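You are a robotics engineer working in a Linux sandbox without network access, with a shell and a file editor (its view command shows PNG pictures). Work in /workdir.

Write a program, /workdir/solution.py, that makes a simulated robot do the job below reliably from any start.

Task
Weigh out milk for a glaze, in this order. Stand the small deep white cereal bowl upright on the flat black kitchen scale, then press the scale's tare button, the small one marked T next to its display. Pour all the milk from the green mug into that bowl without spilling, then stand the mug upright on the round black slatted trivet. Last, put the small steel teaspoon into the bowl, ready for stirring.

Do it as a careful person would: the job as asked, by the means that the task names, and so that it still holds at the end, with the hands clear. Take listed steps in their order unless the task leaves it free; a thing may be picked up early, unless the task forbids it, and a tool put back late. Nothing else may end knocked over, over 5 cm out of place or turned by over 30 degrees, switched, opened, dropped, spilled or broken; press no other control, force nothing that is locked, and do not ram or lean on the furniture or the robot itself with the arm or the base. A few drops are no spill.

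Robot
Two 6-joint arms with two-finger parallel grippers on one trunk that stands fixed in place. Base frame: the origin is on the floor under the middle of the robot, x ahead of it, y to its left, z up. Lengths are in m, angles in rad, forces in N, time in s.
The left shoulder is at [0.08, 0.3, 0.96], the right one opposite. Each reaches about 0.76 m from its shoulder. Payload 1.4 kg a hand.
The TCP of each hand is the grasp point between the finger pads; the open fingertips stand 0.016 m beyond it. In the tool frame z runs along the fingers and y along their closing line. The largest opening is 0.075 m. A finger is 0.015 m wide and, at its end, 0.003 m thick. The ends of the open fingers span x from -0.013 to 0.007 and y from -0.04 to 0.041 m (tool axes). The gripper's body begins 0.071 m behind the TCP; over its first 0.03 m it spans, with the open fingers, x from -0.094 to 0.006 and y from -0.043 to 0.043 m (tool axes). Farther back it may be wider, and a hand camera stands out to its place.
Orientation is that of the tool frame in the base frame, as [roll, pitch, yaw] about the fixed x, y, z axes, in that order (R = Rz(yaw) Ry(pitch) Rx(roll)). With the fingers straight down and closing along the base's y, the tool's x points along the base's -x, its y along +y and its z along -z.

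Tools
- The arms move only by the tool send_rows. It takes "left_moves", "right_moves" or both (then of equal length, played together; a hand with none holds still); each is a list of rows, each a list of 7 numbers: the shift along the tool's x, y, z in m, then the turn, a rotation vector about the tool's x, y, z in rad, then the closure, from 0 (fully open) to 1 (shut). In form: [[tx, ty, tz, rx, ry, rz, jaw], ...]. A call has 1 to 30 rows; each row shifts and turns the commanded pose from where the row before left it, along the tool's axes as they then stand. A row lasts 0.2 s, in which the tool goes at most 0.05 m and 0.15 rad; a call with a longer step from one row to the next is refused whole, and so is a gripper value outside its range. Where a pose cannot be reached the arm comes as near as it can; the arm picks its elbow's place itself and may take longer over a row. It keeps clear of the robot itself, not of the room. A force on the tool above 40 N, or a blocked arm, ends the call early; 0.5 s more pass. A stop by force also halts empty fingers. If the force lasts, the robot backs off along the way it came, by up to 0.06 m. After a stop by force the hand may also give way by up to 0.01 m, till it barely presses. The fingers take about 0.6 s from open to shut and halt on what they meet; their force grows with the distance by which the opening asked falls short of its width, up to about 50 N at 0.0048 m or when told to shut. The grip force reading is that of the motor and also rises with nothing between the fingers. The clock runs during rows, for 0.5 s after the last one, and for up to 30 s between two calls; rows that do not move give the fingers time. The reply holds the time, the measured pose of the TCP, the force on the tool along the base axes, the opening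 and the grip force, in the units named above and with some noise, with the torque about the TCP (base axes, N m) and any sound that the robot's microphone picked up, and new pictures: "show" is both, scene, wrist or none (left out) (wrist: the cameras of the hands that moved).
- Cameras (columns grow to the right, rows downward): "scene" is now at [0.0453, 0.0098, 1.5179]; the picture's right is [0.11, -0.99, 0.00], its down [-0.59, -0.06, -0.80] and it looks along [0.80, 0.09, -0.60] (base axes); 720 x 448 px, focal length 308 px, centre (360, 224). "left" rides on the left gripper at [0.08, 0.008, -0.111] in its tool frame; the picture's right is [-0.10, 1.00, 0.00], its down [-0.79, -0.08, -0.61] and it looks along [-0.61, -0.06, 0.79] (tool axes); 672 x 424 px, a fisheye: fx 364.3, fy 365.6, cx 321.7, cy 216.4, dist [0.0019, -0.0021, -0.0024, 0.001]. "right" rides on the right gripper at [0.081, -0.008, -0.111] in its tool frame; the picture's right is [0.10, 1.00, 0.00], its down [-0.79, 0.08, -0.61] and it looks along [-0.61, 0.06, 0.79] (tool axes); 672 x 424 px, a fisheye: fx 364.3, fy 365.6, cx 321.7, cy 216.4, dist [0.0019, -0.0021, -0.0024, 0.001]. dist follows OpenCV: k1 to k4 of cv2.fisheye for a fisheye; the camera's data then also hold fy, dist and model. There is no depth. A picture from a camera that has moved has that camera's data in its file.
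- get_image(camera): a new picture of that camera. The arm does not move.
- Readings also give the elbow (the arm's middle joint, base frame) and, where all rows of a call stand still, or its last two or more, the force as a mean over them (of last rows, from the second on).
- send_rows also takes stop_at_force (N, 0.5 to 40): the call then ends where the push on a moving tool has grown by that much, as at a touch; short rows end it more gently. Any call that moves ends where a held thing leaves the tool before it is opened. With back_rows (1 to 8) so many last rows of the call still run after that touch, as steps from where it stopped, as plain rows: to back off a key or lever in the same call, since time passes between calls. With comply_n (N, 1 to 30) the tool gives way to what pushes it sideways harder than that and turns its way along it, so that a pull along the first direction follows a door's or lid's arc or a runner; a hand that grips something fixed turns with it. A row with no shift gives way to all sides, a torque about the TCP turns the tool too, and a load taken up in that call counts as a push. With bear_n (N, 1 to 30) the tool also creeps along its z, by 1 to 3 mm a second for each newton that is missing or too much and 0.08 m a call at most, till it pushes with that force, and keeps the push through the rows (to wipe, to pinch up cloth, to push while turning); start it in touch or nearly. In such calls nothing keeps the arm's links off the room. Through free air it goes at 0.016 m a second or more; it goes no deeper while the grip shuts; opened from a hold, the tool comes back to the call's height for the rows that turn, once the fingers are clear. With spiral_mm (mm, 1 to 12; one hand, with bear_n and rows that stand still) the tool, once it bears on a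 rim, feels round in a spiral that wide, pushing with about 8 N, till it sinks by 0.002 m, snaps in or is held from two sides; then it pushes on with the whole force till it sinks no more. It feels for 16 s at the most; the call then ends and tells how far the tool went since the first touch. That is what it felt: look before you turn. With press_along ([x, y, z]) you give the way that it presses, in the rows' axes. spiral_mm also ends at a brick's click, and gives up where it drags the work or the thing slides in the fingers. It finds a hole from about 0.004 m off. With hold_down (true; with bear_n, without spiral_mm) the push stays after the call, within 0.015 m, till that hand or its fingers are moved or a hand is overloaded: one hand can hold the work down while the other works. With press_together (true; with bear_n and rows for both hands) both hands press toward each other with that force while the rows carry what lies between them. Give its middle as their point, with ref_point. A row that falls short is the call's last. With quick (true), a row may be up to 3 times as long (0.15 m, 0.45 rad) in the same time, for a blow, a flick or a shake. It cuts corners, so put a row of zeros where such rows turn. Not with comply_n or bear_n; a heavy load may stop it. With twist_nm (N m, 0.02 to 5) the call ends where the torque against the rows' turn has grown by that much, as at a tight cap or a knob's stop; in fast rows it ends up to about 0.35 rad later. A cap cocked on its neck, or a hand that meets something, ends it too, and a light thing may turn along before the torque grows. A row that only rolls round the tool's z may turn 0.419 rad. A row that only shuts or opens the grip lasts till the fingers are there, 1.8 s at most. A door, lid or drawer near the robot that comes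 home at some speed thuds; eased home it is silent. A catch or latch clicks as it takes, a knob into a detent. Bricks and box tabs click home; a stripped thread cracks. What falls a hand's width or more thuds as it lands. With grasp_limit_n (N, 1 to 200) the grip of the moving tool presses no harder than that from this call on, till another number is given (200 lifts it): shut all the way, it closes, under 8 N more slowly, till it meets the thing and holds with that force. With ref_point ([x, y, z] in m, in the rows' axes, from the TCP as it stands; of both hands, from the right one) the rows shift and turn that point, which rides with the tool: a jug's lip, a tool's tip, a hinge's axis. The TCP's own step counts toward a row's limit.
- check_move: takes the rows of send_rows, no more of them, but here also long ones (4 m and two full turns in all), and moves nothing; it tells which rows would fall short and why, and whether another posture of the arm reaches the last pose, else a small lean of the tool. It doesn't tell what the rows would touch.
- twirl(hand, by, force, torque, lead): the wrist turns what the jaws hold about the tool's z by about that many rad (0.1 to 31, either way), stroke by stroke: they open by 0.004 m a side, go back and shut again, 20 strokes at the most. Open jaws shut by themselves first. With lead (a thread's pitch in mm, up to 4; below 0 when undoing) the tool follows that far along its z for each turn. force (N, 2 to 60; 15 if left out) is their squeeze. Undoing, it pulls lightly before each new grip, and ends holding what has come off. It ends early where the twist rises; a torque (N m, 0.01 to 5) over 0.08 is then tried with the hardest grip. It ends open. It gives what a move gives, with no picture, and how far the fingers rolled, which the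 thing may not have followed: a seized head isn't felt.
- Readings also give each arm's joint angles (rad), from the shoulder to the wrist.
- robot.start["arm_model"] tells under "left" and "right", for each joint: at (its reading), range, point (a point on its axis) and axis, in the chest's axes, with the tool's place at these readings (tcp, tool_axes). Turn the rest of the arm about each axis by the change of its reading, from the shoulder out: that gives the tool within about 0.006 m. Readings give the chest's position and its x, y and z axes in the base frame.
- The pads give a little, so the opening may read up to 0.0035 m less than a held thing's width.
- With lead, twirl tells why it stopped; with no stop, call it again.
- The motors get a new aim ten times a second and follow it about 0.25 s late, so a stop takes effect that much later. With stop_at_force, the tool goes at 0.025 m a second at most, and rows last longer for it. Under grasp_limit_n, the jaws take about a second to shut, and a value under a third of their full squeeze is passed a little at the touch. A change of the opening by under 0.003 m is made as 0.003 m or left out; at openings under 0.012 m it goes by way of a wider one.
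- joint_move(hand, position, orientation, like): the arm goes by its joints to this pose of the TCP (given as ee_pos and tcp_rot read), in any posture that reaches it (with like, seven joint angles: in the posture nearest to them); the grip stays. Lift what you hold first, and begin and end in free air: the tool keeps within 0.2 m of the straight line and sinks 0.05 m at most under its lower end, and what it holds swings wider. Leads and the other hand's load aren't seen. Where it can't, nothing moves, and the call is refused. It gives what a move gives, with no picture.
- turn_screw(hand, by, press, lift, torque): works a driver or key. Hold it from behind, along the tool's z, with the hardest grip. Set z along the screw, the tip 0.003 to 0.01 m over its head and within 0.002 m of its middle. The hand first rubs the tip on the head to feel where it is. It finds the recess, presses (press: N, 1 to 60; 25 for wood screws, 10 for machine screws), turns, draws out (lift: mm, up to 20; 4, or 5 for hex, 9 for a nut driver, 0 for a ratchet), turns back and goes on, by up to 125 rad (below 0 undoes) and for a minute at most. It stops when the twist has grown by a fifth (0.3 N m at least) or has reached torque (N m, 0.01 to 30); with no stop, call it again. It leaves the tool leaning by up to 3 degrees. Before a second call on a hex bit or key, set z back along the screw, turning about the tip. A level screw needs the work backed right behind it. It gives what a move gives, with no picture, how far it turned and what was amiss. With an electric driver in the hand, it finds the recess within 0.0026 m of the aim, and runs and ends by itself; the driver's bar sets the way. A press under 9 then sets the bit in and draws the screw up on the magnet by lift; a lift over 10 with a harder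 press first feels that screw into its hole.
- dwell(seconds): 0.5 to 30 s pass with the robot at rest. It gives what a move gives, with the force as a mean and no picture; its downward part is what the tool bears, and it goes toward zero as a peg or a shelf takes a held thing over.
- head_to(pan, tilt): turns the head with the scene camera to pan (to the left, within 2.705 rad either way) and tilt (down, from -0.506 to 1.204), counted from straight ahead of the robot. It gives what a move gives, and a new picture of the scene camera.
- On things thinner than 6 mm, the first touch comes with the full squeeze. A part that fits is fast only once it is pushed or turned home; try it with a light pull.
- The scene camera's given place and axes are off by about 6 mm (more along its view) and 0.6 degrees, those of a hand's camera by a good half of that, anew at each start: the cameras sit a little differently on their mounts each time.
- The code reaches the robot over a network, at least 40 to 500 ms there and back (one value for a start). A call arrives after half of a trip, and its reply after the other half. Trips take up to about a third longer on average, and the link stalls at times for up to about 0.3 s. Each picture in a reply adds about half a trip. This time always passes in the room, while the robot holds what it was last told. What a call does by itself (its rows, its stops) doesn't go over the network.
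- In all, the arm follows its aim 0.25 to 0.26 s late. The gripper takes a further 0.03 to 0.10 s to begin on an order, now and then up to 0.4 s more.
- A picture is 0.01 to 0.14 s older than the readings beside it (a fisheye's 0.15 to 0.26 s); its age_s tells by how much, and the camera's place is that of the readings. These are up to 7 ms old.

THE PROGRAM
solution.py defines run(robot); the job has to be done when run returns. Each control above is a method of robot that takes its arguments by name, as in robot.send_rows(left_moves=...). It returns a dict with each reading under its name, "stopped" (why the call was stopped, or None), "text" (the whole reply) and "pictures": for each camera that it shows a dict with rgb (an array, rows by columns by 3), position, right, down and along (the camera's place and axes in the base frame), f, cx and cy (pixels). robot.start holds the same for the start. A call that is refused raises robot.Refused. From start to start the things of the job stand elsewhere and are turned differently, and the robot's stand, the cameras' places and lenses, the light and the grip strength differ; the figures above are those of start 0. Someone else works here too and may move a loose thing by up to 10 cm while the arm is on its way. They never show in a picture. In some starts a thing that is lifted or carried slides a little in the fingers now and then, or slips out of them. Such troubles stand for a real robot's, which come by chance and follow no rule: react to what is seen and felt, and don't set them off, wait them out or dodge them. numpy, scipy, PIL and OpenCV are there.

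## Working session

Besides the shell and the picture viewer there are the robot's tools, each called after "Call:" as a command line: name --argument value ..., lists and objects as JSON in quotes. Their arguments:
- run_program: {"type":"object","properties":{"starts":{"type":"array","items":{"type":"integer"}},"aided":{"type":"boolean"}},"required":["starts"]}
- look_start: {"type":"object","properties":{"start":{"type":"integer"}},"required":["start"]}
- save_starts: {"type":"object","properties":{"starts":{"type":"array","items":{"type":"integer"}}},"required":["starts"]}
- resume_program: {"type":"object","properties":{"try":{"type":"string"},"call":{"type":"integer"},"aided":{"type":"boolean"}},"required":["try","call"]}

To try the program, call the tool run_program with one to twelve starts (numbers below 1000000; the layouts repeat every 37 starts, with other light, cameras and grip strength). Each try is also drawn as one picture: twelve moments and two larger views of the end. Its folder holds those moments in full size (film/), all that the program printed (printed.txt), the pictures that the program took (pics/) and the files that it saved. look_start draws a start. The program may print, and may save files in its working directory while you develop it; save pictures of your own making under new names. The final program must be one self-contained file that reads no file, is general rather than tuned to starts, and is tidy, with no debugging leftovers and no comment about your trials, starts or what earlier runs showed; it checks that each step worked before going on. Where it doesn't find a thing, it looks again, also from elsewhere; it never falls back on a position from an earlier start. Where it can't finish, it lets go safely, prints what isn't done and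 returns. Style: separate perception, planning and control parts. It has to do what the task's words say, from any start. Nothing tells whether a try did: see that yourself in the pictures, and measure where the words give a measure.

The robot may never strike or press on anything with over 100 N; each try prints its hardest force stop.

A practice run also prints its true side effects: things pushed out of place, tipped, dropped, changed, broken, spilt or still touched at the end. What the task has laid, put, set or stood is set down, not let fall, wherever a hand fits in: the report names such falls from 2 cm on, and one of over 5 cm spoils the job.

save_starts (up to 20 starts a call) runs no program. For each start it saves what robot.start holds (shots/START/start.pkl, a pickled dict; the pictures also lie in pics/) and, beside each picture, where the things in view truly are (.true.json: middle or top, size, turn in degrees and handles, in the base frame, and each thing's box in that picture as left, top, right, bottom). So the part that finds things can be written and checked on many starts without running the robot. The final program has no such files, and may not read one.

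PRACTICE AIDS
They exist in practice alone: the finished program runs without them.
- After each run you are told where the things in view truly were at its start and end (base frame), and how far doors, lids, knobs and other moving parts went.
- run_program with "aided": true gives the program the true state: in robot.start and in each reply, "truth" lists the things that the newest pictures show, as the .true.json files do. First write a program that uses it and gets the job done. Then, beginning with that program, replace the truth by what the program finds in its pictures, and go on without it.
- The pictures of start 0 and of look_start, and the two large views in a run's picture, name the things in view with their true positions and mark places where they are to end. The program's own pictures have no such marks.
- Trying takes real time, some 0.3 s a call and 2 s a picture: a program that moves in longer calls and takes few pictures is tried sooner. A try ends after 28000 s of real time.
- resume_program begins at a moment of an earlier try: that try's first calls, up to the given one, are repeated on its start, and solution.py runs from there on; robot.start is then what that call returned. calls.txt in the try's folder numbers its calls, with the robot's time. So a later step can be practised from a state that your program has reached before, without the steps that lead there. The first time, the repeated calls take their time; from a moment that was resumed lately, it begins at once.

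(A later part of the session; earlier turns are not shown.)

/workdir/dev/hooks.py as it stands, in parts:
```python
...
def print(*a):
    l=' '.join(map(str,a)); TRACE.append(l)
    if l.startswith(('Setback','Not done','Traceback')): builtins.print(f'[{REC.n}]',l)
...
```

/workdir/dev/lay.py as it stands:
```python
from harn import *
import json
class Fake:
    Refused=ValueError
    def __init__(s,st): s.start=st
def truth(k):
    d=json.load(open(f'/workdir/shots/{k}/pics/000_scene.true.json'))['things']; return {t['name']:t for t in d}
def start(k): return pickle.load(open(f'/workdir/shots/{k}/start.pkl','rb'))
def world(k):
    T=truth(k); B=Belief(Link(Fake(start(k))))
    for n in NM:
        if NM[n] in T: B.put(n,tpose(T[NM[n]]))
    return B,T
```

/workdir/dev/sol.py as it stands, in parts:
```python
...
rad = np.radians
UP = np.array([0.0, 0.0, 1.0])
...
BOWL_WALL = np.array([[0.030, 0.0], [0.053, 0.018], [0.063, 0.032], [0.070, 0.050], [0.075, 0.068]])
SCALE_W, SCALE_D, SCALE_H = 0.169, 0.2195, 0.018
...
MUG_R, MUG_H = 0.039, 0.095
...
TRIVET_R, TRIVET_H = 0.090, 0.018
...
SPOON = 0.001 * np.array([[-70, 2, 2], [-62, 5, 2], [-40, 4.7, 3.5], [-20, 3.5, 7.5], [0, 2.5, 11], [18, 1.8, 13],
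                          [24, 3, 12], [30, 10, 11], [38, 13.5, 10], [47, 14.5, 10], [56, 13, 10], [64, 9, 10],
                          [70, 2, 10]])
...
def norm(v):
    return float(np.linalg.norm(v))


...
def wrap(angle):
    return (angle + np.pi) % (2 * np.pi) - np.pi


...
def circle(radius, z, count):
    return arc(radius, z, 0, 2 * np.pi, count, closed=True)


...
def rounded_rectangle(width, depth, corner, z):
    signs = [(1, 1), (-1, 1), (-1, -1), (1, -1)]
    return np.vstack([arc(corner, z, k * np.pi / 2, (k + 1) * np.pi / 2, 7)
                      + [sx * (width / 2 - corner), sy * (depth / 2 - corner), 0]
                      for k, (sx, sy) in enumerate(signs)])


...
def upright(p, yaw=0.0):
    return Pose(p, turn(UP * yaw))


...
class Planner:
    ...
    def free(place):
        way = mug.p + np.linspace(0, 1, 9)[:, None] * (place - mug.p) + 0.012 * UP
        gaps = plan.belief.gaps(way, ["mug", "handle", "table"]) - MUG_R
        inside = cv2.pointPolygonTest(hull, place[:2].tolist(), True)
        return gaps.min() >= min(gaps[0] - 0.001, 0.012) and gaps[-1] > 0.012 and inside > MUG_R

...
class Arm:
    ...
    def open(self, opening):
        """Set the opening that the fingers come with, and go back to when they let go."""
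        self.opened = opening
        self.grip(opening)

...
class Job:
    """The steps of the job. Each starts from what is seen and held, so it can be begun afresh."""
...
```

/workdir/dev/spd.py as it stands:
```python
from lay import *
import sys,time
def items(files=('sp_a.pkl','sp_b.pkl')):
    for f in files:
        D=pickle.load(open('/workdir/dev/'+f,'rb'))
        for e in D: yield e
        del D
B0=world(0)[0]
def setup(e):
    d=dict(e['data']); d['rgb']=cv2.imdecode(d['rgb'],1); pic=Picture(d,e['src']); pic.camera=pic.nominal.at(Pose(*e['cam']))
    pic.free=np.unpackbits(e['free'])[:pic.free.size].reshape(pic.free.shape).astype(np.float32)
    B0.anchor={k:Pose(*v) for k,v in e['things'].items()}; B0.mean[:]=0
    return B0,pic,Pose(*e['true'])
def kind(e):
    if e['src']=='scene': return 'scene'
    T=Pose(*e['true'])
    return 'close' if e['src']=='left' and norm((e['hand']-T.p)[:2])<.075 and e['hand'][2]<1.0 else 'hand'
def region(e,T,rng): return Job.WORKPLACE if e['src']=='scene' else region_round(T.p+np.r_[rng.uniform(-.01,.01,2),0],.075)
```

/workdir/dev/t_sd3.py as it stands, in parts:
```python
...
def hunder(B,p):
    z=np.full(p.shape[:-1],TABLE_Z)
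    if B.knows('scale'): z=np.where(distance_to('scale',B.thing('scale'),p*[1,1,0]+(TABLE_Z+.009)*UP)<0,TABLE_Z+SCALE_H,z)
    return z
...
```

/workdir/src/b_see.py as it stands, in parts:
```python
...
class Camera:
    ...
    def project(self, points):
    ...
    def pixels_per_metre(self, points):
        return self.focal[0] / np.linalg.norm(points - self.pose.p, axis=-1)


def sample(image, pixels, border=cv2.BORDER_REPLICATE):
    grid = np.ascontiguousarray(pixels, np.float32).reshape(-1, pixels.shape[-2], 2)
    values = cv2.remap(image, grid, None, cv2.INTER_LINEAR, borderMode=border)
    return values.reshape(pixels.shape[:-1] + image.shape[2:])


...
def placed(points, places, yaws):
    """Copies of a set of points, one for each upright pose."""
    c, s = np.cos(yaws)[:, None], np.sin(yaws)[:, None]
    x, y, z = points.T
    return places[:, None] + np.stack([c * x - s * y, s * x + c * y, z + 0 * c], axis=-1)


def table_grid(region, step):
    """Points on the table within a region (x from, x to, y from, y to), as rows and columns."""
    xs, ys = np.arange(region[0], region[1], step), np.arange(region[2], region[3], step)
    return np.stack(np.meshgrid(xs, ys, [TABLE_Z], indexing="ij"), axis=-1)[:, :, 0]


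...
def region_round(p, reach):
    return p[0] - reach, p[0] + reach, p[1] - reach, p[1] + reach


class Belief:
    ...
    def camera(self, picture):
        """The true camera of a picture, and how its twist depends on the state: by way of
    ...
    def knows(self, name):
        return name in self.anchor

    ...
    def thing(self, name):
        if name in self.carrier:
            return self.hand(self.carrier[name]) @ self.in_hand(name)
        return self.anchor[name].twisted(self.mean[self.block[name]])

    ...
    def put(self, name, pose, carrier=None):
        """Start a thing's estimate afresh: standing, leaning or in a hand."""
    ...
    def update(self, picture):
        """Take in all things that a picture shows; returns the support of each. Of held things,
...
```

```bash
cd /workdir/dev; cat > t_sd4.py <<'P'
from spd import *
from t_sd3 import hunder
PAR=dict(k=1.65,lo=.05,hi=.4,box=.036,hib=.4,mode='min')
def cover(pic,hulls):
    c=np.zeros(pic.free.shape,np.uint8)
    for p in hulls: cv2.fillConvexPoly(c,cv2.convexHull(np.clip(pic.camera.project(p),-3000,3000).astype(np.int32)),1)
    return c
def fg(B,pic,at):
    size=int(PAR['box']*pic.camera.pixels_per_metre(at))|1; box=np.ones((size,size),np.uint8)
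    r,g,b=cv2.split(np.log(pic.rgb+12))
    wood,plate=(cv2.morphologyEx(m,cv2.MORPH_TOPHAT,box) for m in(b-PAR['k']*r,.6*g))
    wood=(wood-PAR['lo'])/(PAR['hi']-PAR['lo']); plate=(plate-PAR['lo'])/(PAR['hib']-PAR['lo'])
    on=cover(pic,[B.thing('scale')@rounded_rectangle(SCALE_W,SCALE_D,.019,SCALE_H)] if B.knows('scale') else [])
    H=[B.thing(n)@np.vstack([circle(r+.003,z,16) for r,z in R]) for n,R in(('bowl',BOWL_WALL),('mug',[(MUG_R,0),(MUG_R,MUG_H)]),('trivet',[(TRIVET_R,0),(TRIVET_R,TRIVET_H)])) if B.knows(n)]
    return (np.clip(np.where(on,plate,wood),0,1)*pic.free*(1-cover(pic,H))).astype(np.float32)
def scores(F,pic,places,yaws):
    gap=max(0.003,2.5/pic.camera.pixels_per_metre(places.mean(0)))
    def pts(x,share,extra=0):
        return np.column_stack([x,share*(np.interp(x,SPOON[:,0],SPOON[:,1])+extra),np.interp(x,SPOON[:,0],SPOON[:,2])])
    def mean(*lines): return sample(F,pic.camera.project(placed(np.vstack(lines),places,yaws)),cv2.BORDER_CONSTANT).mean(1)
    xh,xs=np.linspace(-.067,.02,14),np.linspace(.034,.062,6); e=.07+gap+np.array([0,.005,.01,.015])
    h=mean(*(pts(xh,s) for s in(-.5,0,.5)))-mean(*(pts(xh[:-1],s,x) for s in(-1,1) for x in(gap,gap+.005)))-.4*mean(pts(-e,0))
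    s=mean(*(pts(xs,s) for s in(-.75,-.4,.4,.75)))-mean(*(pts(xs,s,gap) for s in(-1,1)),pts(e,0))
    if PAR['mode']=='min': return np.minimum(h,s)*.7+.15*(h+s)
    return np.sqrt(np.maximum(h,1e-3)*np.maximum(s,1e-3))
def cands(B,pic,F,region):
    grid=table_grid(region,.003); grid[...,2]=hunder(B,grid)
    v=sample(F,pic.camera.project(grid+.01*UP),cv2.BORDER_CONSTANT); patches=cv2.GaussianBlur(v,(0,0),2.5)-cv2.GaussianBlur(v,(0,0),7)
    peaks=(patches==cv2.dilate(patches,np.ones((7,7))))&(patches>.1)&(grid[...,0]<.79)
    return grid[peaks][np.argsort(-patches[peaks])]
def search(F,pic,centres):
    def best_near(guess,step,yaw_step,yaw_count):
        _,centre,yaw=guess
        steps=np.array(list(product(range(-2,3),range(-2,3),range(-yaw_count,yaw_count+1))))
        yaws,cs=yaw+yaw_step*steps[:,2],centre+step*steps*[1,1,0]
        places=cs-.047*np.column_stack([np.cos(yaws),np.sin(yaws),0*yaws])
        sc=scores(F,pic,places,yaws)-(places[:,0]>.73); k=np.argmax(sc); return sc[k],cs[k],yaws[k]
    G=[best_near((0,c,0.),.003,rad(4),45) for c in centres[:12]]
    G=[best_near(best_near(g,.002,rad(1.5),4),.0007,rad(.5),3) for g in sorted(G,key=lambda g:-g[0])[:5]]
    return G,best_near
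if __name__=='__main__':
  V=[eval('dict(%s)'%a) for a in sys.argv[2:]]; R={}; P0=dict(PAR); ims=[]
  for n,e in enumerate(items(('sp_c.pkl','sp_s.pkl'))):
    if n%int(sys.argv[1]) and n>4 or e['run']=='041_start36' and e['i']>60: continue
    k=kind(e); B,pic,T=setup(e)
    if e['run']=='052_start205' and k!='scene': T=upright([.5122,.1897,.88],rad(-96))
    if T.p[2]>.89: k+='S'
    reg=Job.WORKPLACE if 'scene' in k else region_round(T.p,.16); sc=T@[.047,0,0]
    for v in V:
        PAR.update(P0); PAR.update(v); v=str(v); F=fg(B,pic,np.array([np.mean(reg[:2]),np.mean(reg[2:]),.88])); C=cands(B,pic,F,reg)
        if n<12 and len(ims)<6 and n!=3: ims.append(cv2.resize((F*255).astype(np.uint8),(672,424)))
        G,bn=search(F,pic,C); good=lambda g:norm((g[1]-sc)[:2])<.025 and abs(wrap(g[2]-T.yaw))<.3
        fl=bn(bn(bn((0,T@[-.047,0,0],T.yaw+np.pi),.005,rad(2),4),.002,rad(1.5),4),.0007,rad(.5),3)
        t=max([g[0] for g in G if good(g)],default=-1); w=max([g for g in G if not good(g)],key=lambda g:g[0],default=(0,sc))
        R.setdefault((v,k),[]).append((t,fl[0],w[0]))
        if t<max(fl[0],w[0])+.1: print(v,k,e['run'],e['i'],np.round([t,fl[0],w[0]],2),mm(w[1]),mm(sc),len(C))
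  for (v,k),a in sorted(R.items()):
    a=np.array(a); print(v,k,len(a),'true',np.percentile(a[:,0],[0,5,50]).round(2),'flip',np.percentile(a[:,1],[50,95,100]).round(2),'wrong',np.percentile(a[:,2],[50,95,100]).round(2))
  if len(V)==1: cv2.imwrite('/tmp/m.png',np.vstack([np.hstack(ims[i:i+2]) for i in range(0,len(ims)-1,2)]))
P
export OMP_NUM_THREADS=1; (timeout 560 python t_sd4.py 2 "k=1.3,hi=.3" "hi=.6" > /tmp/a.txt 2>&1 &); time timeout 560 python t_sd4.py 2 "k=1.65" ; sleep 100; cat /tmp/a.txt
```

```text
{'k': 1.65} scene 052_start205 163 [0.65 0.39 0.65] [ 493.6 -215.   880. ] [496.5 192.5 880. ] 35
{'k': 1.65} scene 043_start73 142 [0.5  0.34 0.44] [414.6 242.6 880. ] [608.5 138.1 880. ] 30
{'k': 1.65} close 045_start50 139 [0.54 0.36 0.46] [365.7 173.7 880. ] [537.6 193.8 880. ] 8
{'k': 1.65} close 41 true [0.5  0.57 0.68] flip [0.4  0.45 0.47] wrong [0.42 0.47 0.66]
{'k': 1.65} closeS 1 true [0.55 0.55 0.55] flip [0.3 0.3 0.3] wrong [0.34 0.34 0.34]
{'k': 1.65} scene 35 true [0.5  0.58 0.79] flip [0.46 0.5  0.55] wrong [0.46 0.53 0.65]
{'k': 1.65} sceneS 4 true [0.64 0.64 0.65] flip [0.43 0.43 0.43] wrong [0.45 0.46 0.46]
{'k': 1.3, 'hi': 0.3} scene 052_start205 163 [0.5  0.36 0.64] [ 493.7 -215.   880. ] [496.5 192.5 880. ] 34
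{'hi': 0.6} scene 052_start205 163 [0.44 0.27 0.55] [ 493.7 -214.4  880. ] [496.5 192.5 880. ] 31
{'hi': 0.6} close 039_start22 16 [0.51 0.21 0.43] [384. 170. 880.] [496. 177. 880.] 10
{'hi': 0.6} close 040_start31 16 [0.34 0.18 0.43] [362.7 201.  880. ] [493. 227. 880.] 11
{'k': 1.3, 'hi': 0.3} scene 043_start73 142 [0.37 0.3  0.43] [434.  -36.3 880. ] [608.5 138.1 880. ] 34
{'hi': 0.6} scene 043_start73 142 [0.37 0.23 0.45] [416.3 244.  880. ] [608.5 138.1 880. ] 23
{'k': 1.3, 'hi': 0.3} scene 045_start48 136 [0.41 0.34 0.37] [586.7 203.  898. ] [496.5 269.3 880. ] 10
{'hi': 0.6} scene 045_start48 136 [0.4  0.26 0.37] [587.4 196.  898. ] [496.5 269.3 880. ] 10
{'k': 1.3, 'hi': 0.3} scene 045_start54 137 [0.52 0.43 0.43] [550.4 452.  880. ] [552.4 356.  880. ] 21
{'hi': 0.6} scene 045_start54 137 [0.47 0.31 0.38] [585.  217.4 898. ] [552.4 356.  880. ] 16
{'k': 1.3, 'hi': 0.3} scene 045_start54 195 [0.52 0.44 0.44] [551. 452. 880.] [552.4 356.  880. ] 15
{'k': 1.3, 'hi': 0.3} scene 046_start57 36 [0.45 0.32 0.38] [580.7 167.  898. ] [496.5 192.5 880. ] 15
{'hi': 0.6} scene 046_start57 36 [0.41 0.25 0.38] [580.7 167.  898. ] [496.5 192.5 880. ] 11
{'k': 1.3, 'hi': 0.3} scene 047_start57 77 [0.44 0.36 0.39] [580.7 181.  898. ] [496.5 192.5 880. ] 12
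{'hi': 0.6} scene 047_start57 77 [0.41 0.27 0.39] [580.7 181.  898. ] [496.5 192.5 880. ] 10
{'hi': 0.6} scene 048_start71 325 [0.48 0.29 0.38] [418.4 265.6 880. ] [556. 227. 880.] 21
{'k': 1.3, 'hi': 0.3} scene 048_start72 136 [0.49 0.39 0.39] [490.7 310.3 880. ] [528.8 224.1 880. ] 10
{'hi': 0.6} scene 048_start72 136 [0.4  0.21 0.39] [616.  176.6 898. ] [528.8 224.1 880. ] 9
{'hi': 0.6} close 41 true [0.34 0.5  0.57] flip [0.31 0.37 0.4 ] wrong [0.38 0.43 0.51]
{'hi': 0.6} closeS 1 true [0.54 0.54 0.54] flip [0.28 0.28 0.28] wrong [0.35 0.35 0.35]
{'hi': 0.6} scene 35 true [0.37 0.4  0.62] flip [0.34 0.41 0.43] wrong [0.38 0.44 0.55]
{'hi': 0.6} sceneS 4 true [0.64 0.64 0.64] flip [0.43 0.43 0.44] wrong [0.46 0.46 0.46]
{'k': 1.3, 'hi': 0.3} close 41 true [0.6  0.62 0.74] flip [0.44 0.48 0.5 ] wrong [0.45 0.48 0.68]
{'k': 1.3, 'hi': 0.3} closeS 1 true [0.56 0.56 0.56] flip [0.32 0.32 0.32] wrong [0.38 0.38 0.38]
{'k': 1.3, 'hi': 0.3} scene 35 true [0.37 0.43 0.8 ] flip [0.49 0.58 0.6 ] wrong [0.5  0.59 0.64]
{'k': 1.3, 'hi': 0.3} sceneS 4 true [0.66 0.66 0.66] flip [0.47 0.47 0.48] wrong [0.47 0.47 0.47]
real	0m19.361s
user	0m17.209s
sys	0m2.025s
```

View /tmp/m.png

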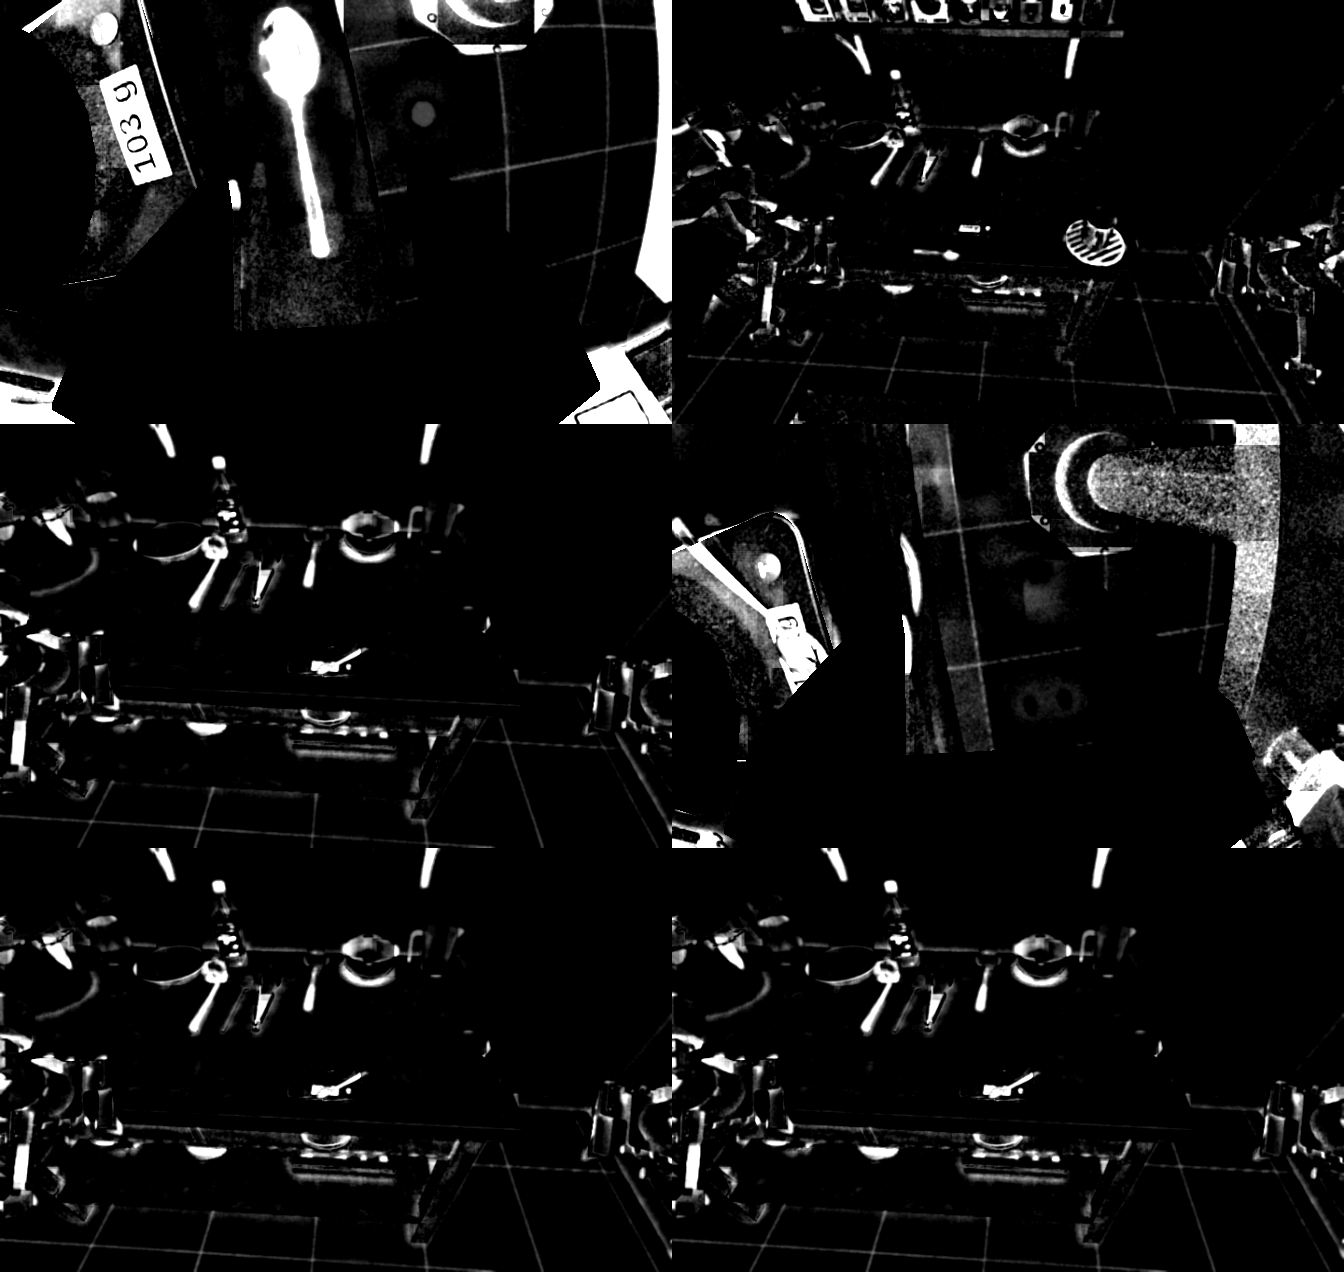

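```bash
cd /workdir/dev; python - <<'P'
s=open('t_sd4.py').read()
s=s.replace("PAR=dict(","PAR=dict(gap=.003,px=2.5,wo=1.,wide=.75,")
s=s.replace("gap=max(0.003,2.5/pic","gap=max(PAR['gap'],PAR['px']/pic")
s=s.replace("-mean(*(pts(xh[:-1],s,x)","-PAR['wo']*mean(*(pts(xh[:-1],s,x)").replace("-mean(*(pts(xs,s,gap)","-PAR['wo']*mean(*(pts(xs,s,gap)").replace("(-.75,-.4,.4,.75)","(-PAR['wide'],-.4,.4,PAR['wide'])")
s=s.replace("        if t<max(fl[0],w[0])+.1:","        if len(V)==1 and t<max(fl[0],w[0])+.1:")
s=s.replace("    if T.p[2]>.89","    if e['run']=='052_start205': B.put('trivet',upright([.571,-.224,.88]))\n    if T.p[2]>.89")
s=s.replace("'wrong',np.percentile(a[:,2],[50,95,100]).round(2))","'wrong',np.percentile(a[:,2],[50,95,100]).round(2),'margin',np.percentile(a[:,0]-a[:,1:].max(1),[0,5,50]).round(2))")
open('t_sd4.py','w').write(s)
P
export OMP_NUM_THREADS=1; (timeout 570 python t_sd4.py 1 "k=1.65" "k=1.5,hi=.3" "k=1.65,hi=.3" "k=1.8,hi=.4" "gap=.005" "gap=.005,px=3.5" "wo=2" > /tmp/a.txt 2>&1 &); timeout 570 python t_sd4.py 1 "gap=.005,wo=2" "gap=.005,wo=2,hi=.3" "gap=.005,wo=2,hi=.3,lo=.1" "gap=.005,wo=1.5,hi=.3,lo=.1,wide=.9" "gap=.005,wo=2,hi=.3,lo=.1,box=.045" "gap=.005,wo=2,hi=.3,lo=.1,mode='geo'" "gap=.005,px=3.5,wo=3,hi=.3,lo=.1" > /tmp/b.txt; sleep 15; cat /tmp/a.txt /tmp/b.txt | grep -v 'S [0-9]' | cut -c1-220
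```

```text
{'gap': 0.005, 'px': 3.5} close 77 true [0.53 0.65 0.74] flip [0.44 0.5  0.54] wrong [0.48 0.58 0.66] margin [0.06 0.11 0.27]
{'gap': 0.005, 'px': 3.5} scene 74 true [0.57 0.6  0.85] flip [0.49 0.54 0.58] wrong [0.49 0.54 0.58] margin [0.09 0.18 0.35]
{'gap': 0.005} close 77 true [0.53 0.65 0.74] flip [0.44 0.5  0.54] wrong [0.48 0.58 0.66] margin [0.06 0.11 0.27]
{'gap': 0.005} scene 74 true [0.5  0.58 0.8 ] flip [0.46 0.51 0.55] wrong [0.46 0.5  0.55] margin [0.06 0.19 0.33]
{'k': 1.5, 'hi': 0.3} close 77 true [0.55 0.59 0.72] flip [0.43 0.49 0.51] wrong [0.43 0.49 0.73] margin [0.1  0.14 0.28]
{'k': 1.5, 'hi': 0.3} scene 74 true [0.51 0.61 0.84] flip [0.5  0.58 0.6 ] wrong [0.5  0.58 0.6 ] margin [0.08 0.19 0.31]
{'k': 1.65, 'hi': 0.3} close 77 true [0.51 0.53 0.67] flip [0.41 0.49 0.51] wrong [0.43 0.5  0.7 ] margin [0.05 0.1  0.25]
{'k': 1.65, 'hi': 0.3} scene 74 true [0.6  0.7  0.84] flip [0.51 0.59 0.64] wrong [0.51 0.59 0.64] margin [0.14 0.22 0.32]
{'k': 1.65} close 77 true [0.5  0.57 0.67] flip [0.4  0.45 0.49] wrong [0.42 0.49 0.66] margin [0.08 0.13 0.25]
{'k': 1.65} scene 74 true [0.5  0.58 0.8 ] flip [0.46 0.51 0.55] wrong [0.46 0.5  0.55] margin [0.06 0.19 0.33]
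{'k': 1.8, 'hi': 0.4} close 77 true [0.4  0.49 0.62] flip [0.39 0.46 0.48] wrong [0.42 0.48 0.63] margin [0.03 0.07 0.22]
{'k': 1.8, 'hi': 0.4} scene 74 true [0.57 0.67 0.81] flip [0.47 0.54 0.59] wrong [0.48 0.53 0.59] margin [0.14 0.21 0.33]
{'wo': 2} close 77 true [0.21 0.26 0.47] flip [0.06 0.23 0.31] wrong [0.23 0.35 0.6 ] margin [-0.02  0.04  0.26]
{'wo': 2} scene 74 true [0.39 0.54 0.73] flip [0.29 0.42 0.46] wrong [0.31 0.41 0.46] margin [0.05 0.23 0.39]
{'gap': 0.005, 'px': 3.5, 'wo': 3, 'hi': 0.3, 'lo': 0.1} close 77 true [0.15 0.26 0.68] flip [0.06 0.25 0.31] wrong [0.29 0.43 0.7 ] margin [-0.14 -0.06  0.38]
{'gap': 0.005, 'px': 3.5, 'wo': 3, 'hi': 0.3, 'lo': 0.1} scene 74 true [0.62 0.71 0.92] flip [0.4  0.52 0.61] wrong [0.4  0.53 0.6 ] margin [0.26 0.27 0.47]
{'gap': 0.005, 'wo': 1.5, 'hi': 0.3, 'lo': 0.1, 'wide': 0.9} close 77 true [0.5  0.58 0.78] flip [0.36 0.45 0.5 ] wrong [0.38 0.48 0.64] margin [0.12 0.15 0.38]
{'gap': 0.005, 'wo': 1.5, 'hi': 0.3, 'lo': 0.1, 'wide': 0.9} scene 74 true [0.59 0.64 0.86] flip [0.4  0.47 0.52] wrong [0.4  0.47 0.53] margin [0.16 0.27 0.44]
{'gap': 0.005, 'wo': 2, 'hi': 0.3, 'lo': 0.1, 'box': 0.045} close 77 true [0.34 0.4  0.66] flip [0.23 0.39 0.45] wrong [0.33 0.47 0.7 ] margin [-0.14  0.    0.33]
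{'gap': 0.005, 'wo': 2, 'hi': 0.3, 'lo': 0.1, 'box': 0.045} scene 74 true [0.34 0.54 0.77] flip [0.27 0.38 0.4 ] wrong [0.37 0.5  0.84] margin [-0.17  0.1   0.39]
{'gap': 0.005, 'wo': 2, 'hi': 0.3, 'lo': 0.1, 'mode': 'geo'} close 77 true [0.44 0.56 0.81] flip [0.33 0.42 0.47] wrong [0.38 0.51 0.78] margin [-0.03  0.14  0.43]
{'gap': 0.005, 'wo': 2, 'hi': 0.3, 'lo': 0.1, 'mode': 'geo'} scene 74 true [0.57 0.75 0.86] flip [0.37 0.48 0.55] wrong [0.4  0.48 0.55] margin [0.04 0.32 0.46]
{'gap': 0.005, 'wo': 2, 'hi': 0.3, 'lo': 0.1} close 77 true [0.39 0.5  0.77] flip [0.31 0.39 0.47] wrong [0.34 0.44 0.7 ] margin [0.04 0.12 0.41]
{'gap': 0.005, 'wo': 2, 'hi': 0.3, 'lo': 0.1} scene 74 true [0.47 0.64 0.84] flip [0.34 0.46 0.53] wrong [0.38 0.46 0.53] margin [-0.04  0.31  0.46]
{'gap': 0.005, 'wo': 2, 'hi': 0.3} close 77 true [0.25 0.36 0.62] flip [0.19 0.36 0.41] wrong [0.29 0.42 0.63] margin [-0.06  0.04  0.32]
{'gap': 0.005, 'wo': 2, 'hi': 0.3} scene 74 true [0.38 0.59 0.75] flip [0.28 0.4  0.42] wrong [0.33 0.42 0.51] margin [-0.13  0.24  0.41]
{'gap': 0.005, 'wo': 2} close 77 true [0.38 0.45 0.62] flip [0.22 0.35 0.38] wrong [0.28 0.39 0.63] margin [0.05 0.15 0.35]
{'gap': 0.005, 'wo': 2} scene 74 true [0.39 0.54 0.73] flip [0.29 0.42 0.46] wrong [0.31 0.41 0.46] margin [0.05 0.23 0.39]
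```

```bash
cd /workdir/dev; sed -i 's/PAR=dict(.*/PAR=dict(gap=.005,px=3.5,wo=1.5,wide=.9,k=1.65,lo=.1,hi=.3,box=.036,hib=.4,mode="min")/' t_sd4.py; export OMP_NUM_THREADS=1; (timeout 570 python t_sd4.py 1 "k=1.65" "k=1.5" "k=1.5,lo=.08,hi=.24" "box=.032" "k=1.5,box=.032" "k=1.35,lo=.08,hi=.2" > /tmp/a.txt 2>&1 &); timeout 570 python t_sd4.py 1 "lo=.15,hi=.3" "lo=.15,hi=.3,hib=.3" "k=1.5,lo=.12,hi=.22,hib=.3" "k=1.5,lo=.12,hi=.22,wide=1"  "k=1.5,lo=.12,hi=.22,wide=1,wo=2" "k=1.5,lo=.12,hi=.22,wide=1,wo=2,box=.032" > /tmp/b.txt; sleep 15; cat /tmp/a.txt /tmp/b.txt | cut -c1-220
```

```text
{'box': 0.032} close 77 true [0.56 0.65 0.79] flip [0.38 0.45 0.47] wrong [0.39 0.46 0.64] margin [0.15 0.22 0.39]
{'box': 0.032} closeS 2 true [-1.   -0.93 -0.3 ] flip [0.32 0.33 0.34] wrong [0.3  0.33 0.34] margin [-1.34 -1.27 -0.62]
{'box': 0.032} scene 74 true [0.59 0.66 0.91] flip [0.48 0.51 0.56] wrong [0.47 0.51 0.56] margin [0.14 0.25 0.42]
{'box': 0.032} sceneS 6 true [0.59 0.59 0.6 ] flip [0.41 0.42 0.42] wrong [0.41 0.42 0.42] margin [0.18 0.18 0.19]
{'k': 1.35, 'lo': 0.08, 'hi': 0.2} close 77 true [0.44 0.48 0.68] flip [0.38 0.49 0.58] wrong [0.39 0.5  0.62] margin [0.02 0.11 0.28]
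{'k': 1.35, 'lo': 0.08, 'hi': 0.2} closeS 2 true [-1.   -0.93 -0.31] flip [0.23 0.26 0.27] wrong [0.33 0.38 0.39] margin [-1.39 -1.31 -0.64]
{'k': 1.35, 'lo': 0.08, 'hi': 0.2} scene 74 true [0.54 0.64 0.91] flip [0.52 0.58 0.66] wrong [0.52 0.58 0.66] margin [0.12 0.19 0.38]
{'k': 1.35, 'lo': 0.08, 'hi': 0.2} sceneS 6 true [0.59 0.59 0.59] flip [0.46 0.47 0.47] wrong [0.43 0.43 0.43] margin [0.13 0.13 0.13]
{'k': 1.5, 'box': 0.032} close 77 true [0.63 0.67 0.81] flip [0.38 0.45 0.46] wrong [0.39 0.45 0.63] margin [0.18 0.24 0.41]
{'k': 1.5, 'box': 0.032} closeS 2 true [0.38 0.38 0.4 ] flip [0.29 0.29 0.29] wrong [0.29 0.3  0.3 ] margin [0.08 0.09 0.11]
{'k': 1.5, 'box': 0.032} scene 74 true [0.44 0.52 0.86] flip [0.47 0.52 0.53] wrong [0.46 0.51 0.53] margin [0.05 0.14 0.37]
{'k': 1.5, 'box': 0.032} sceneS 6 true [0.6  0.61 0.61] flip [0.42 0.43 0.43] wrong [0.42 0.43 0.43] margin [0.18 0.18 0.19]
{'k': 1.5, 'lo': 0.08, 'hi': 0.24} close 77 true [0.5  0.57 0.73] flip [0.38 0.46 0.54] wrong [0.37 0.49 0.59] margin [0.08 0.19 0.32]
{'k': 1.5, 'lo': 0.08, 'hi': 0.24} closeS 2 true [-1.   -0.93 -0.31] flip [0.22 0.22 0.22] wrong [0.33 0.38 0.38] margin [-1.38 -1.31 -0.64]
{'k': 1.5, 'lo': 0.08, 'hi': 0.24} scene 74 true [0.65 0.71 0.93] flip [0.5  0.55 0.61] wrong [0.5  0.56 0.61] margin [0.2  0.28 0.41]
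{'k': 1.5, 'lo': 0.08, 'hi': 0.24} sceneS 6 true [0.58 0.58 0.59] flip [0.44 0.44 0.44] wrong [0.42 0.42 0.42] margin [0.14 0.14 0.15]
{'k': 1.5} close 77 true [0.65 0.68 0.81] flip [0.38 0.45 0.47] wrong [0.38 0.47 0.64] margin [0.18 0.26 0.4 ]
{'k': 1.5} closeS 2 true [-1.   -0.93 -0.31] flip [0.24 0.24 0.24] wrong [0.29 0.3  0.3 ] margin [-1.3  -1.23 -0.61]
{'k': 1.5} scene 74 true [0.51 0.57 0.88] flip [0.46 0.51 0.54] wrong [0.46 0.51 0.54] margin [0.14 0.19 0.41]
{'k': 1.5} sceneS 6 true [0.58 0.58 0.59] flip [0.42 0.43 0.43] wrong [0.42 0.43 0.43] margin [0.16 0.16 0.17]
{'k': 1.65} close 77 true [0.5  0.58 0.78] flip [0.36 0.45 0.5 ] wrong [0.38 0.48 0.64] margin [0.12 0.15 0.38]
{'k': 1.65} closeS 2 true [-1.   -0.93 -0.31] flip [0.26 0.27 0.27] wrong [0.32 0.36 0.36] margin [-1.36 -1.29 -0.63]
{'k': 1.65} scene 74 true [0.62 0.69 0.92] flip [0.47 0.51 0.56] wrong [0.46 0.51 0.56] margin [0.21 0.27 0.44]
{'k': 1.65} sceneS 6 true [0.57 0.57 0.58] flip [0.41 0.41 0.41] wrong [0.41 0.41 0.41] margin [0.16 0.16 0.17]
{'k': 1.5, 'lo': 0.12, 'hi': 0.22, 'hib': 0.3} close 77 true [0.62 0.65 0.81] flip [0.39 0.49 0.53] wrong [0.4  0.52 0.61] margin [0.13 0.22 0.37]
{'k': 1.5, 'lo': 0.12, 'hi': 0.22, 'hib': 0.3} closeS 2 true [0.29 0.29 0.33] flip [0.21 0.22 0.22] wrong [0.33 0.38 0.38] margin [-0.1  -0.09 -0.  ]
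{'k': 1.5, 'lo': 0.12, 'hi': 0.22, 'hib': 0.3} scene 74 true [0.61 0.69 0.94] flip [0.5  0.55 0.61] wrong [0.5  0.56 0.61] margin [0.16 0.25 0.44]
{'k': 1.5, 'lo': 0.12, 'hi': 0.22, 'hib': 0.3} sceneS 6 true [0.61 0.61 0.62] flip [0.47 0.47 0.47] wrong [0.41 0.41 0.42] margin [0.14 0.15 0.15]
{'k': 1.5, 'lo': 0.12, 'hi': 0.22, 'wide': 1, 'wo': 2, 'box': 0.032} close 77 true [0.54 0.59 0.76] flip [0.32 0.41 0.5 ] wrong [0.34 0.47 0.6 ] margin [0.14 0.23 0.4 ]
{'k': 1.5, 'lo': 0.12, 'hi': 0.22, 'wide': 1, 'wo': 2, 'box': 0.032} closeS 2 true [-1.   -0.93 -0.34] flip [0.21 0.22 0.22] wrong [0.32 0.37 0.38] margin [-1.38 -1.3  -0.65]
{'k': 1.5, 'lo': 0.12, 'hi': 0.22, 'wide': 1, 'wo': 2, 'box': 0.032} scene 74 true [0.51 0.63 0.88] flip [0.47 0.53 0.56] wrong [0.47 0.54 0.56] margin [0.08 0.2  0.38]
{'k': 1.5, 'lo': 0.12, 'hi': 0.22, 'wide': 1, 'wo': 2, 'box': 0.032} sceneS 6 true [0.52 0.52 0.53] flip [0.39 0.4  0.4 ] wrong [0.35 0.35 0.35] margin [0.12 0.12 0.13]
{'k': 1.5, 'lo': 0.12, 'hi': 0.22, 'wide': 1, 'wo': 2} close 77 true [0.47 0.52 0.73] flip [0.3  0.39 0.49] wrong [0.33 0.45 0.49] margin [0.07 0.18 0.4 ]
{'k': 1.5, 'lo': 0.12, 'hi': 0.22, 'wide': 1, 'wo': 2} closeS 2 true [-1. -1. -1.] flip [0.14 0.15 0.15] wrong [0.33 0.38 0.38] margin [-1.38 -1.38 -1.33]
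{'k': 1.5, 'lo': 0.12, 'hi': 0.22, 'wide': 1, 'wo': 2} scene 74 true [0.6  0.68 0.91] flip [0.47 0.51 0.56] wrong [0.46 0.54 0.56] margin [0.16 0.27 0.45]
{'k': 1.5, 'lo': 0.12, 'hi': 0.22, 'wide': 1, 'wo': 2} sceneS 6 true [0.48 0.48 0.49] flip [0.4 0.4 0.4] wrong [0.36 0.37 0.37] margin [0.08 0.08 0.09]
{'k': 1.5, 'lo': 0.12, 'hi': 0.22, 'wide': 1} close 77 true [0.59 0.63 0.77] flip [0.36 0.46 0.53] wrong [0.38 0.5  0.53] margin [0.13 0.23 0.36]
{'k': 1.5, 'lo': 0.12, 'hi': 0.22, 'wide': 1} closeS 2 true [0.39 0.4  0.43] flip [0.28 0.3  0.3 ] wrong [0.34 0.38 0.38] margin [0.01 0.02 0.09]
{'k': 1.5, 'lo': 0.12, 'hi': 0.22, 'wide': 1} scene 74 true [0.6  0.68 0.91] flip [0.48 0.52 0.57] wrong [0.48 0.55 0.58] margin [0.16 0.26 0.43]
{'k': 1.5, 'lo': 0.12, 'hi': 0.22, 'wide': 1} sceneS 6 true [0.55 0.55 0.55] flip [0.42 0.43 0.43] wrong [0.41 0.42 0.42] margin [0.12 0.12 0.13]
{'lo': 0.15, 'hi': 0.3, 'hib': 0.3} close 77 true [0.58 0.65 0.84] flip [0.37 0.46 0.47] wrong [0.41 0.49 0.65] margin [0.14 0.21 0.41]
{'lo': 0.15, 'hi': 0.3, 'hib': 0.3} closeS 2 true [0.29 0.3  0.34] flip [0.22 0.23 0.23] wrong [0.29 0.31 0.32] margin [-0.02 -0.02  0.05]
{'lo': 0.15, 'hi': 0.3, 'hib': 0.3} scene 74 true [0.53 0.61 0.9 ] flip [0.47 0.5  0.55] wrong [0.46 0.51 0.55] margin [0.11 0.21 0.43]
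{'lo': 0.15, 'hi': 0.3, 'hib': 0.3} sceneS 6 true [0.6  0.6  0.61] flip [0.41 0.42 0.42] wrong [0.4  0.42 0.42] margin [0.19 0.19 0.2 ]
{'lo': 0.15, 'hi': 0.3} close 77 true [0.58 0.65 0.84] flip [0.37 0.46 0.47] wrong [0.41 0.49 0.65] margin [0.14 0.22 0.42]
{'lo': 0.15, 'hi': 0.3} closeS 2 true [0.38 0.38 0.39] flip [0.31 0.33 0.33] wrong [0.29 0.31 0.32] margin [0.06 0.06 0.08]
{'lo': 0.15, 'hi': 0.3} scene 74 true [0.53 0.61 0.9 ] flip [0.47 0.5  0.55] wrong [0.46 0.51 0.55] margin [0.11 0.22 0.43]
{'lo': 0.15, 'hi': 0.3} sceneS 6 true [0.58 0.58 0.59] flip [0.4  0.41 0.41] wrong [0.4  0.41 0.41] margin [0.18 0.18 0.19]
```

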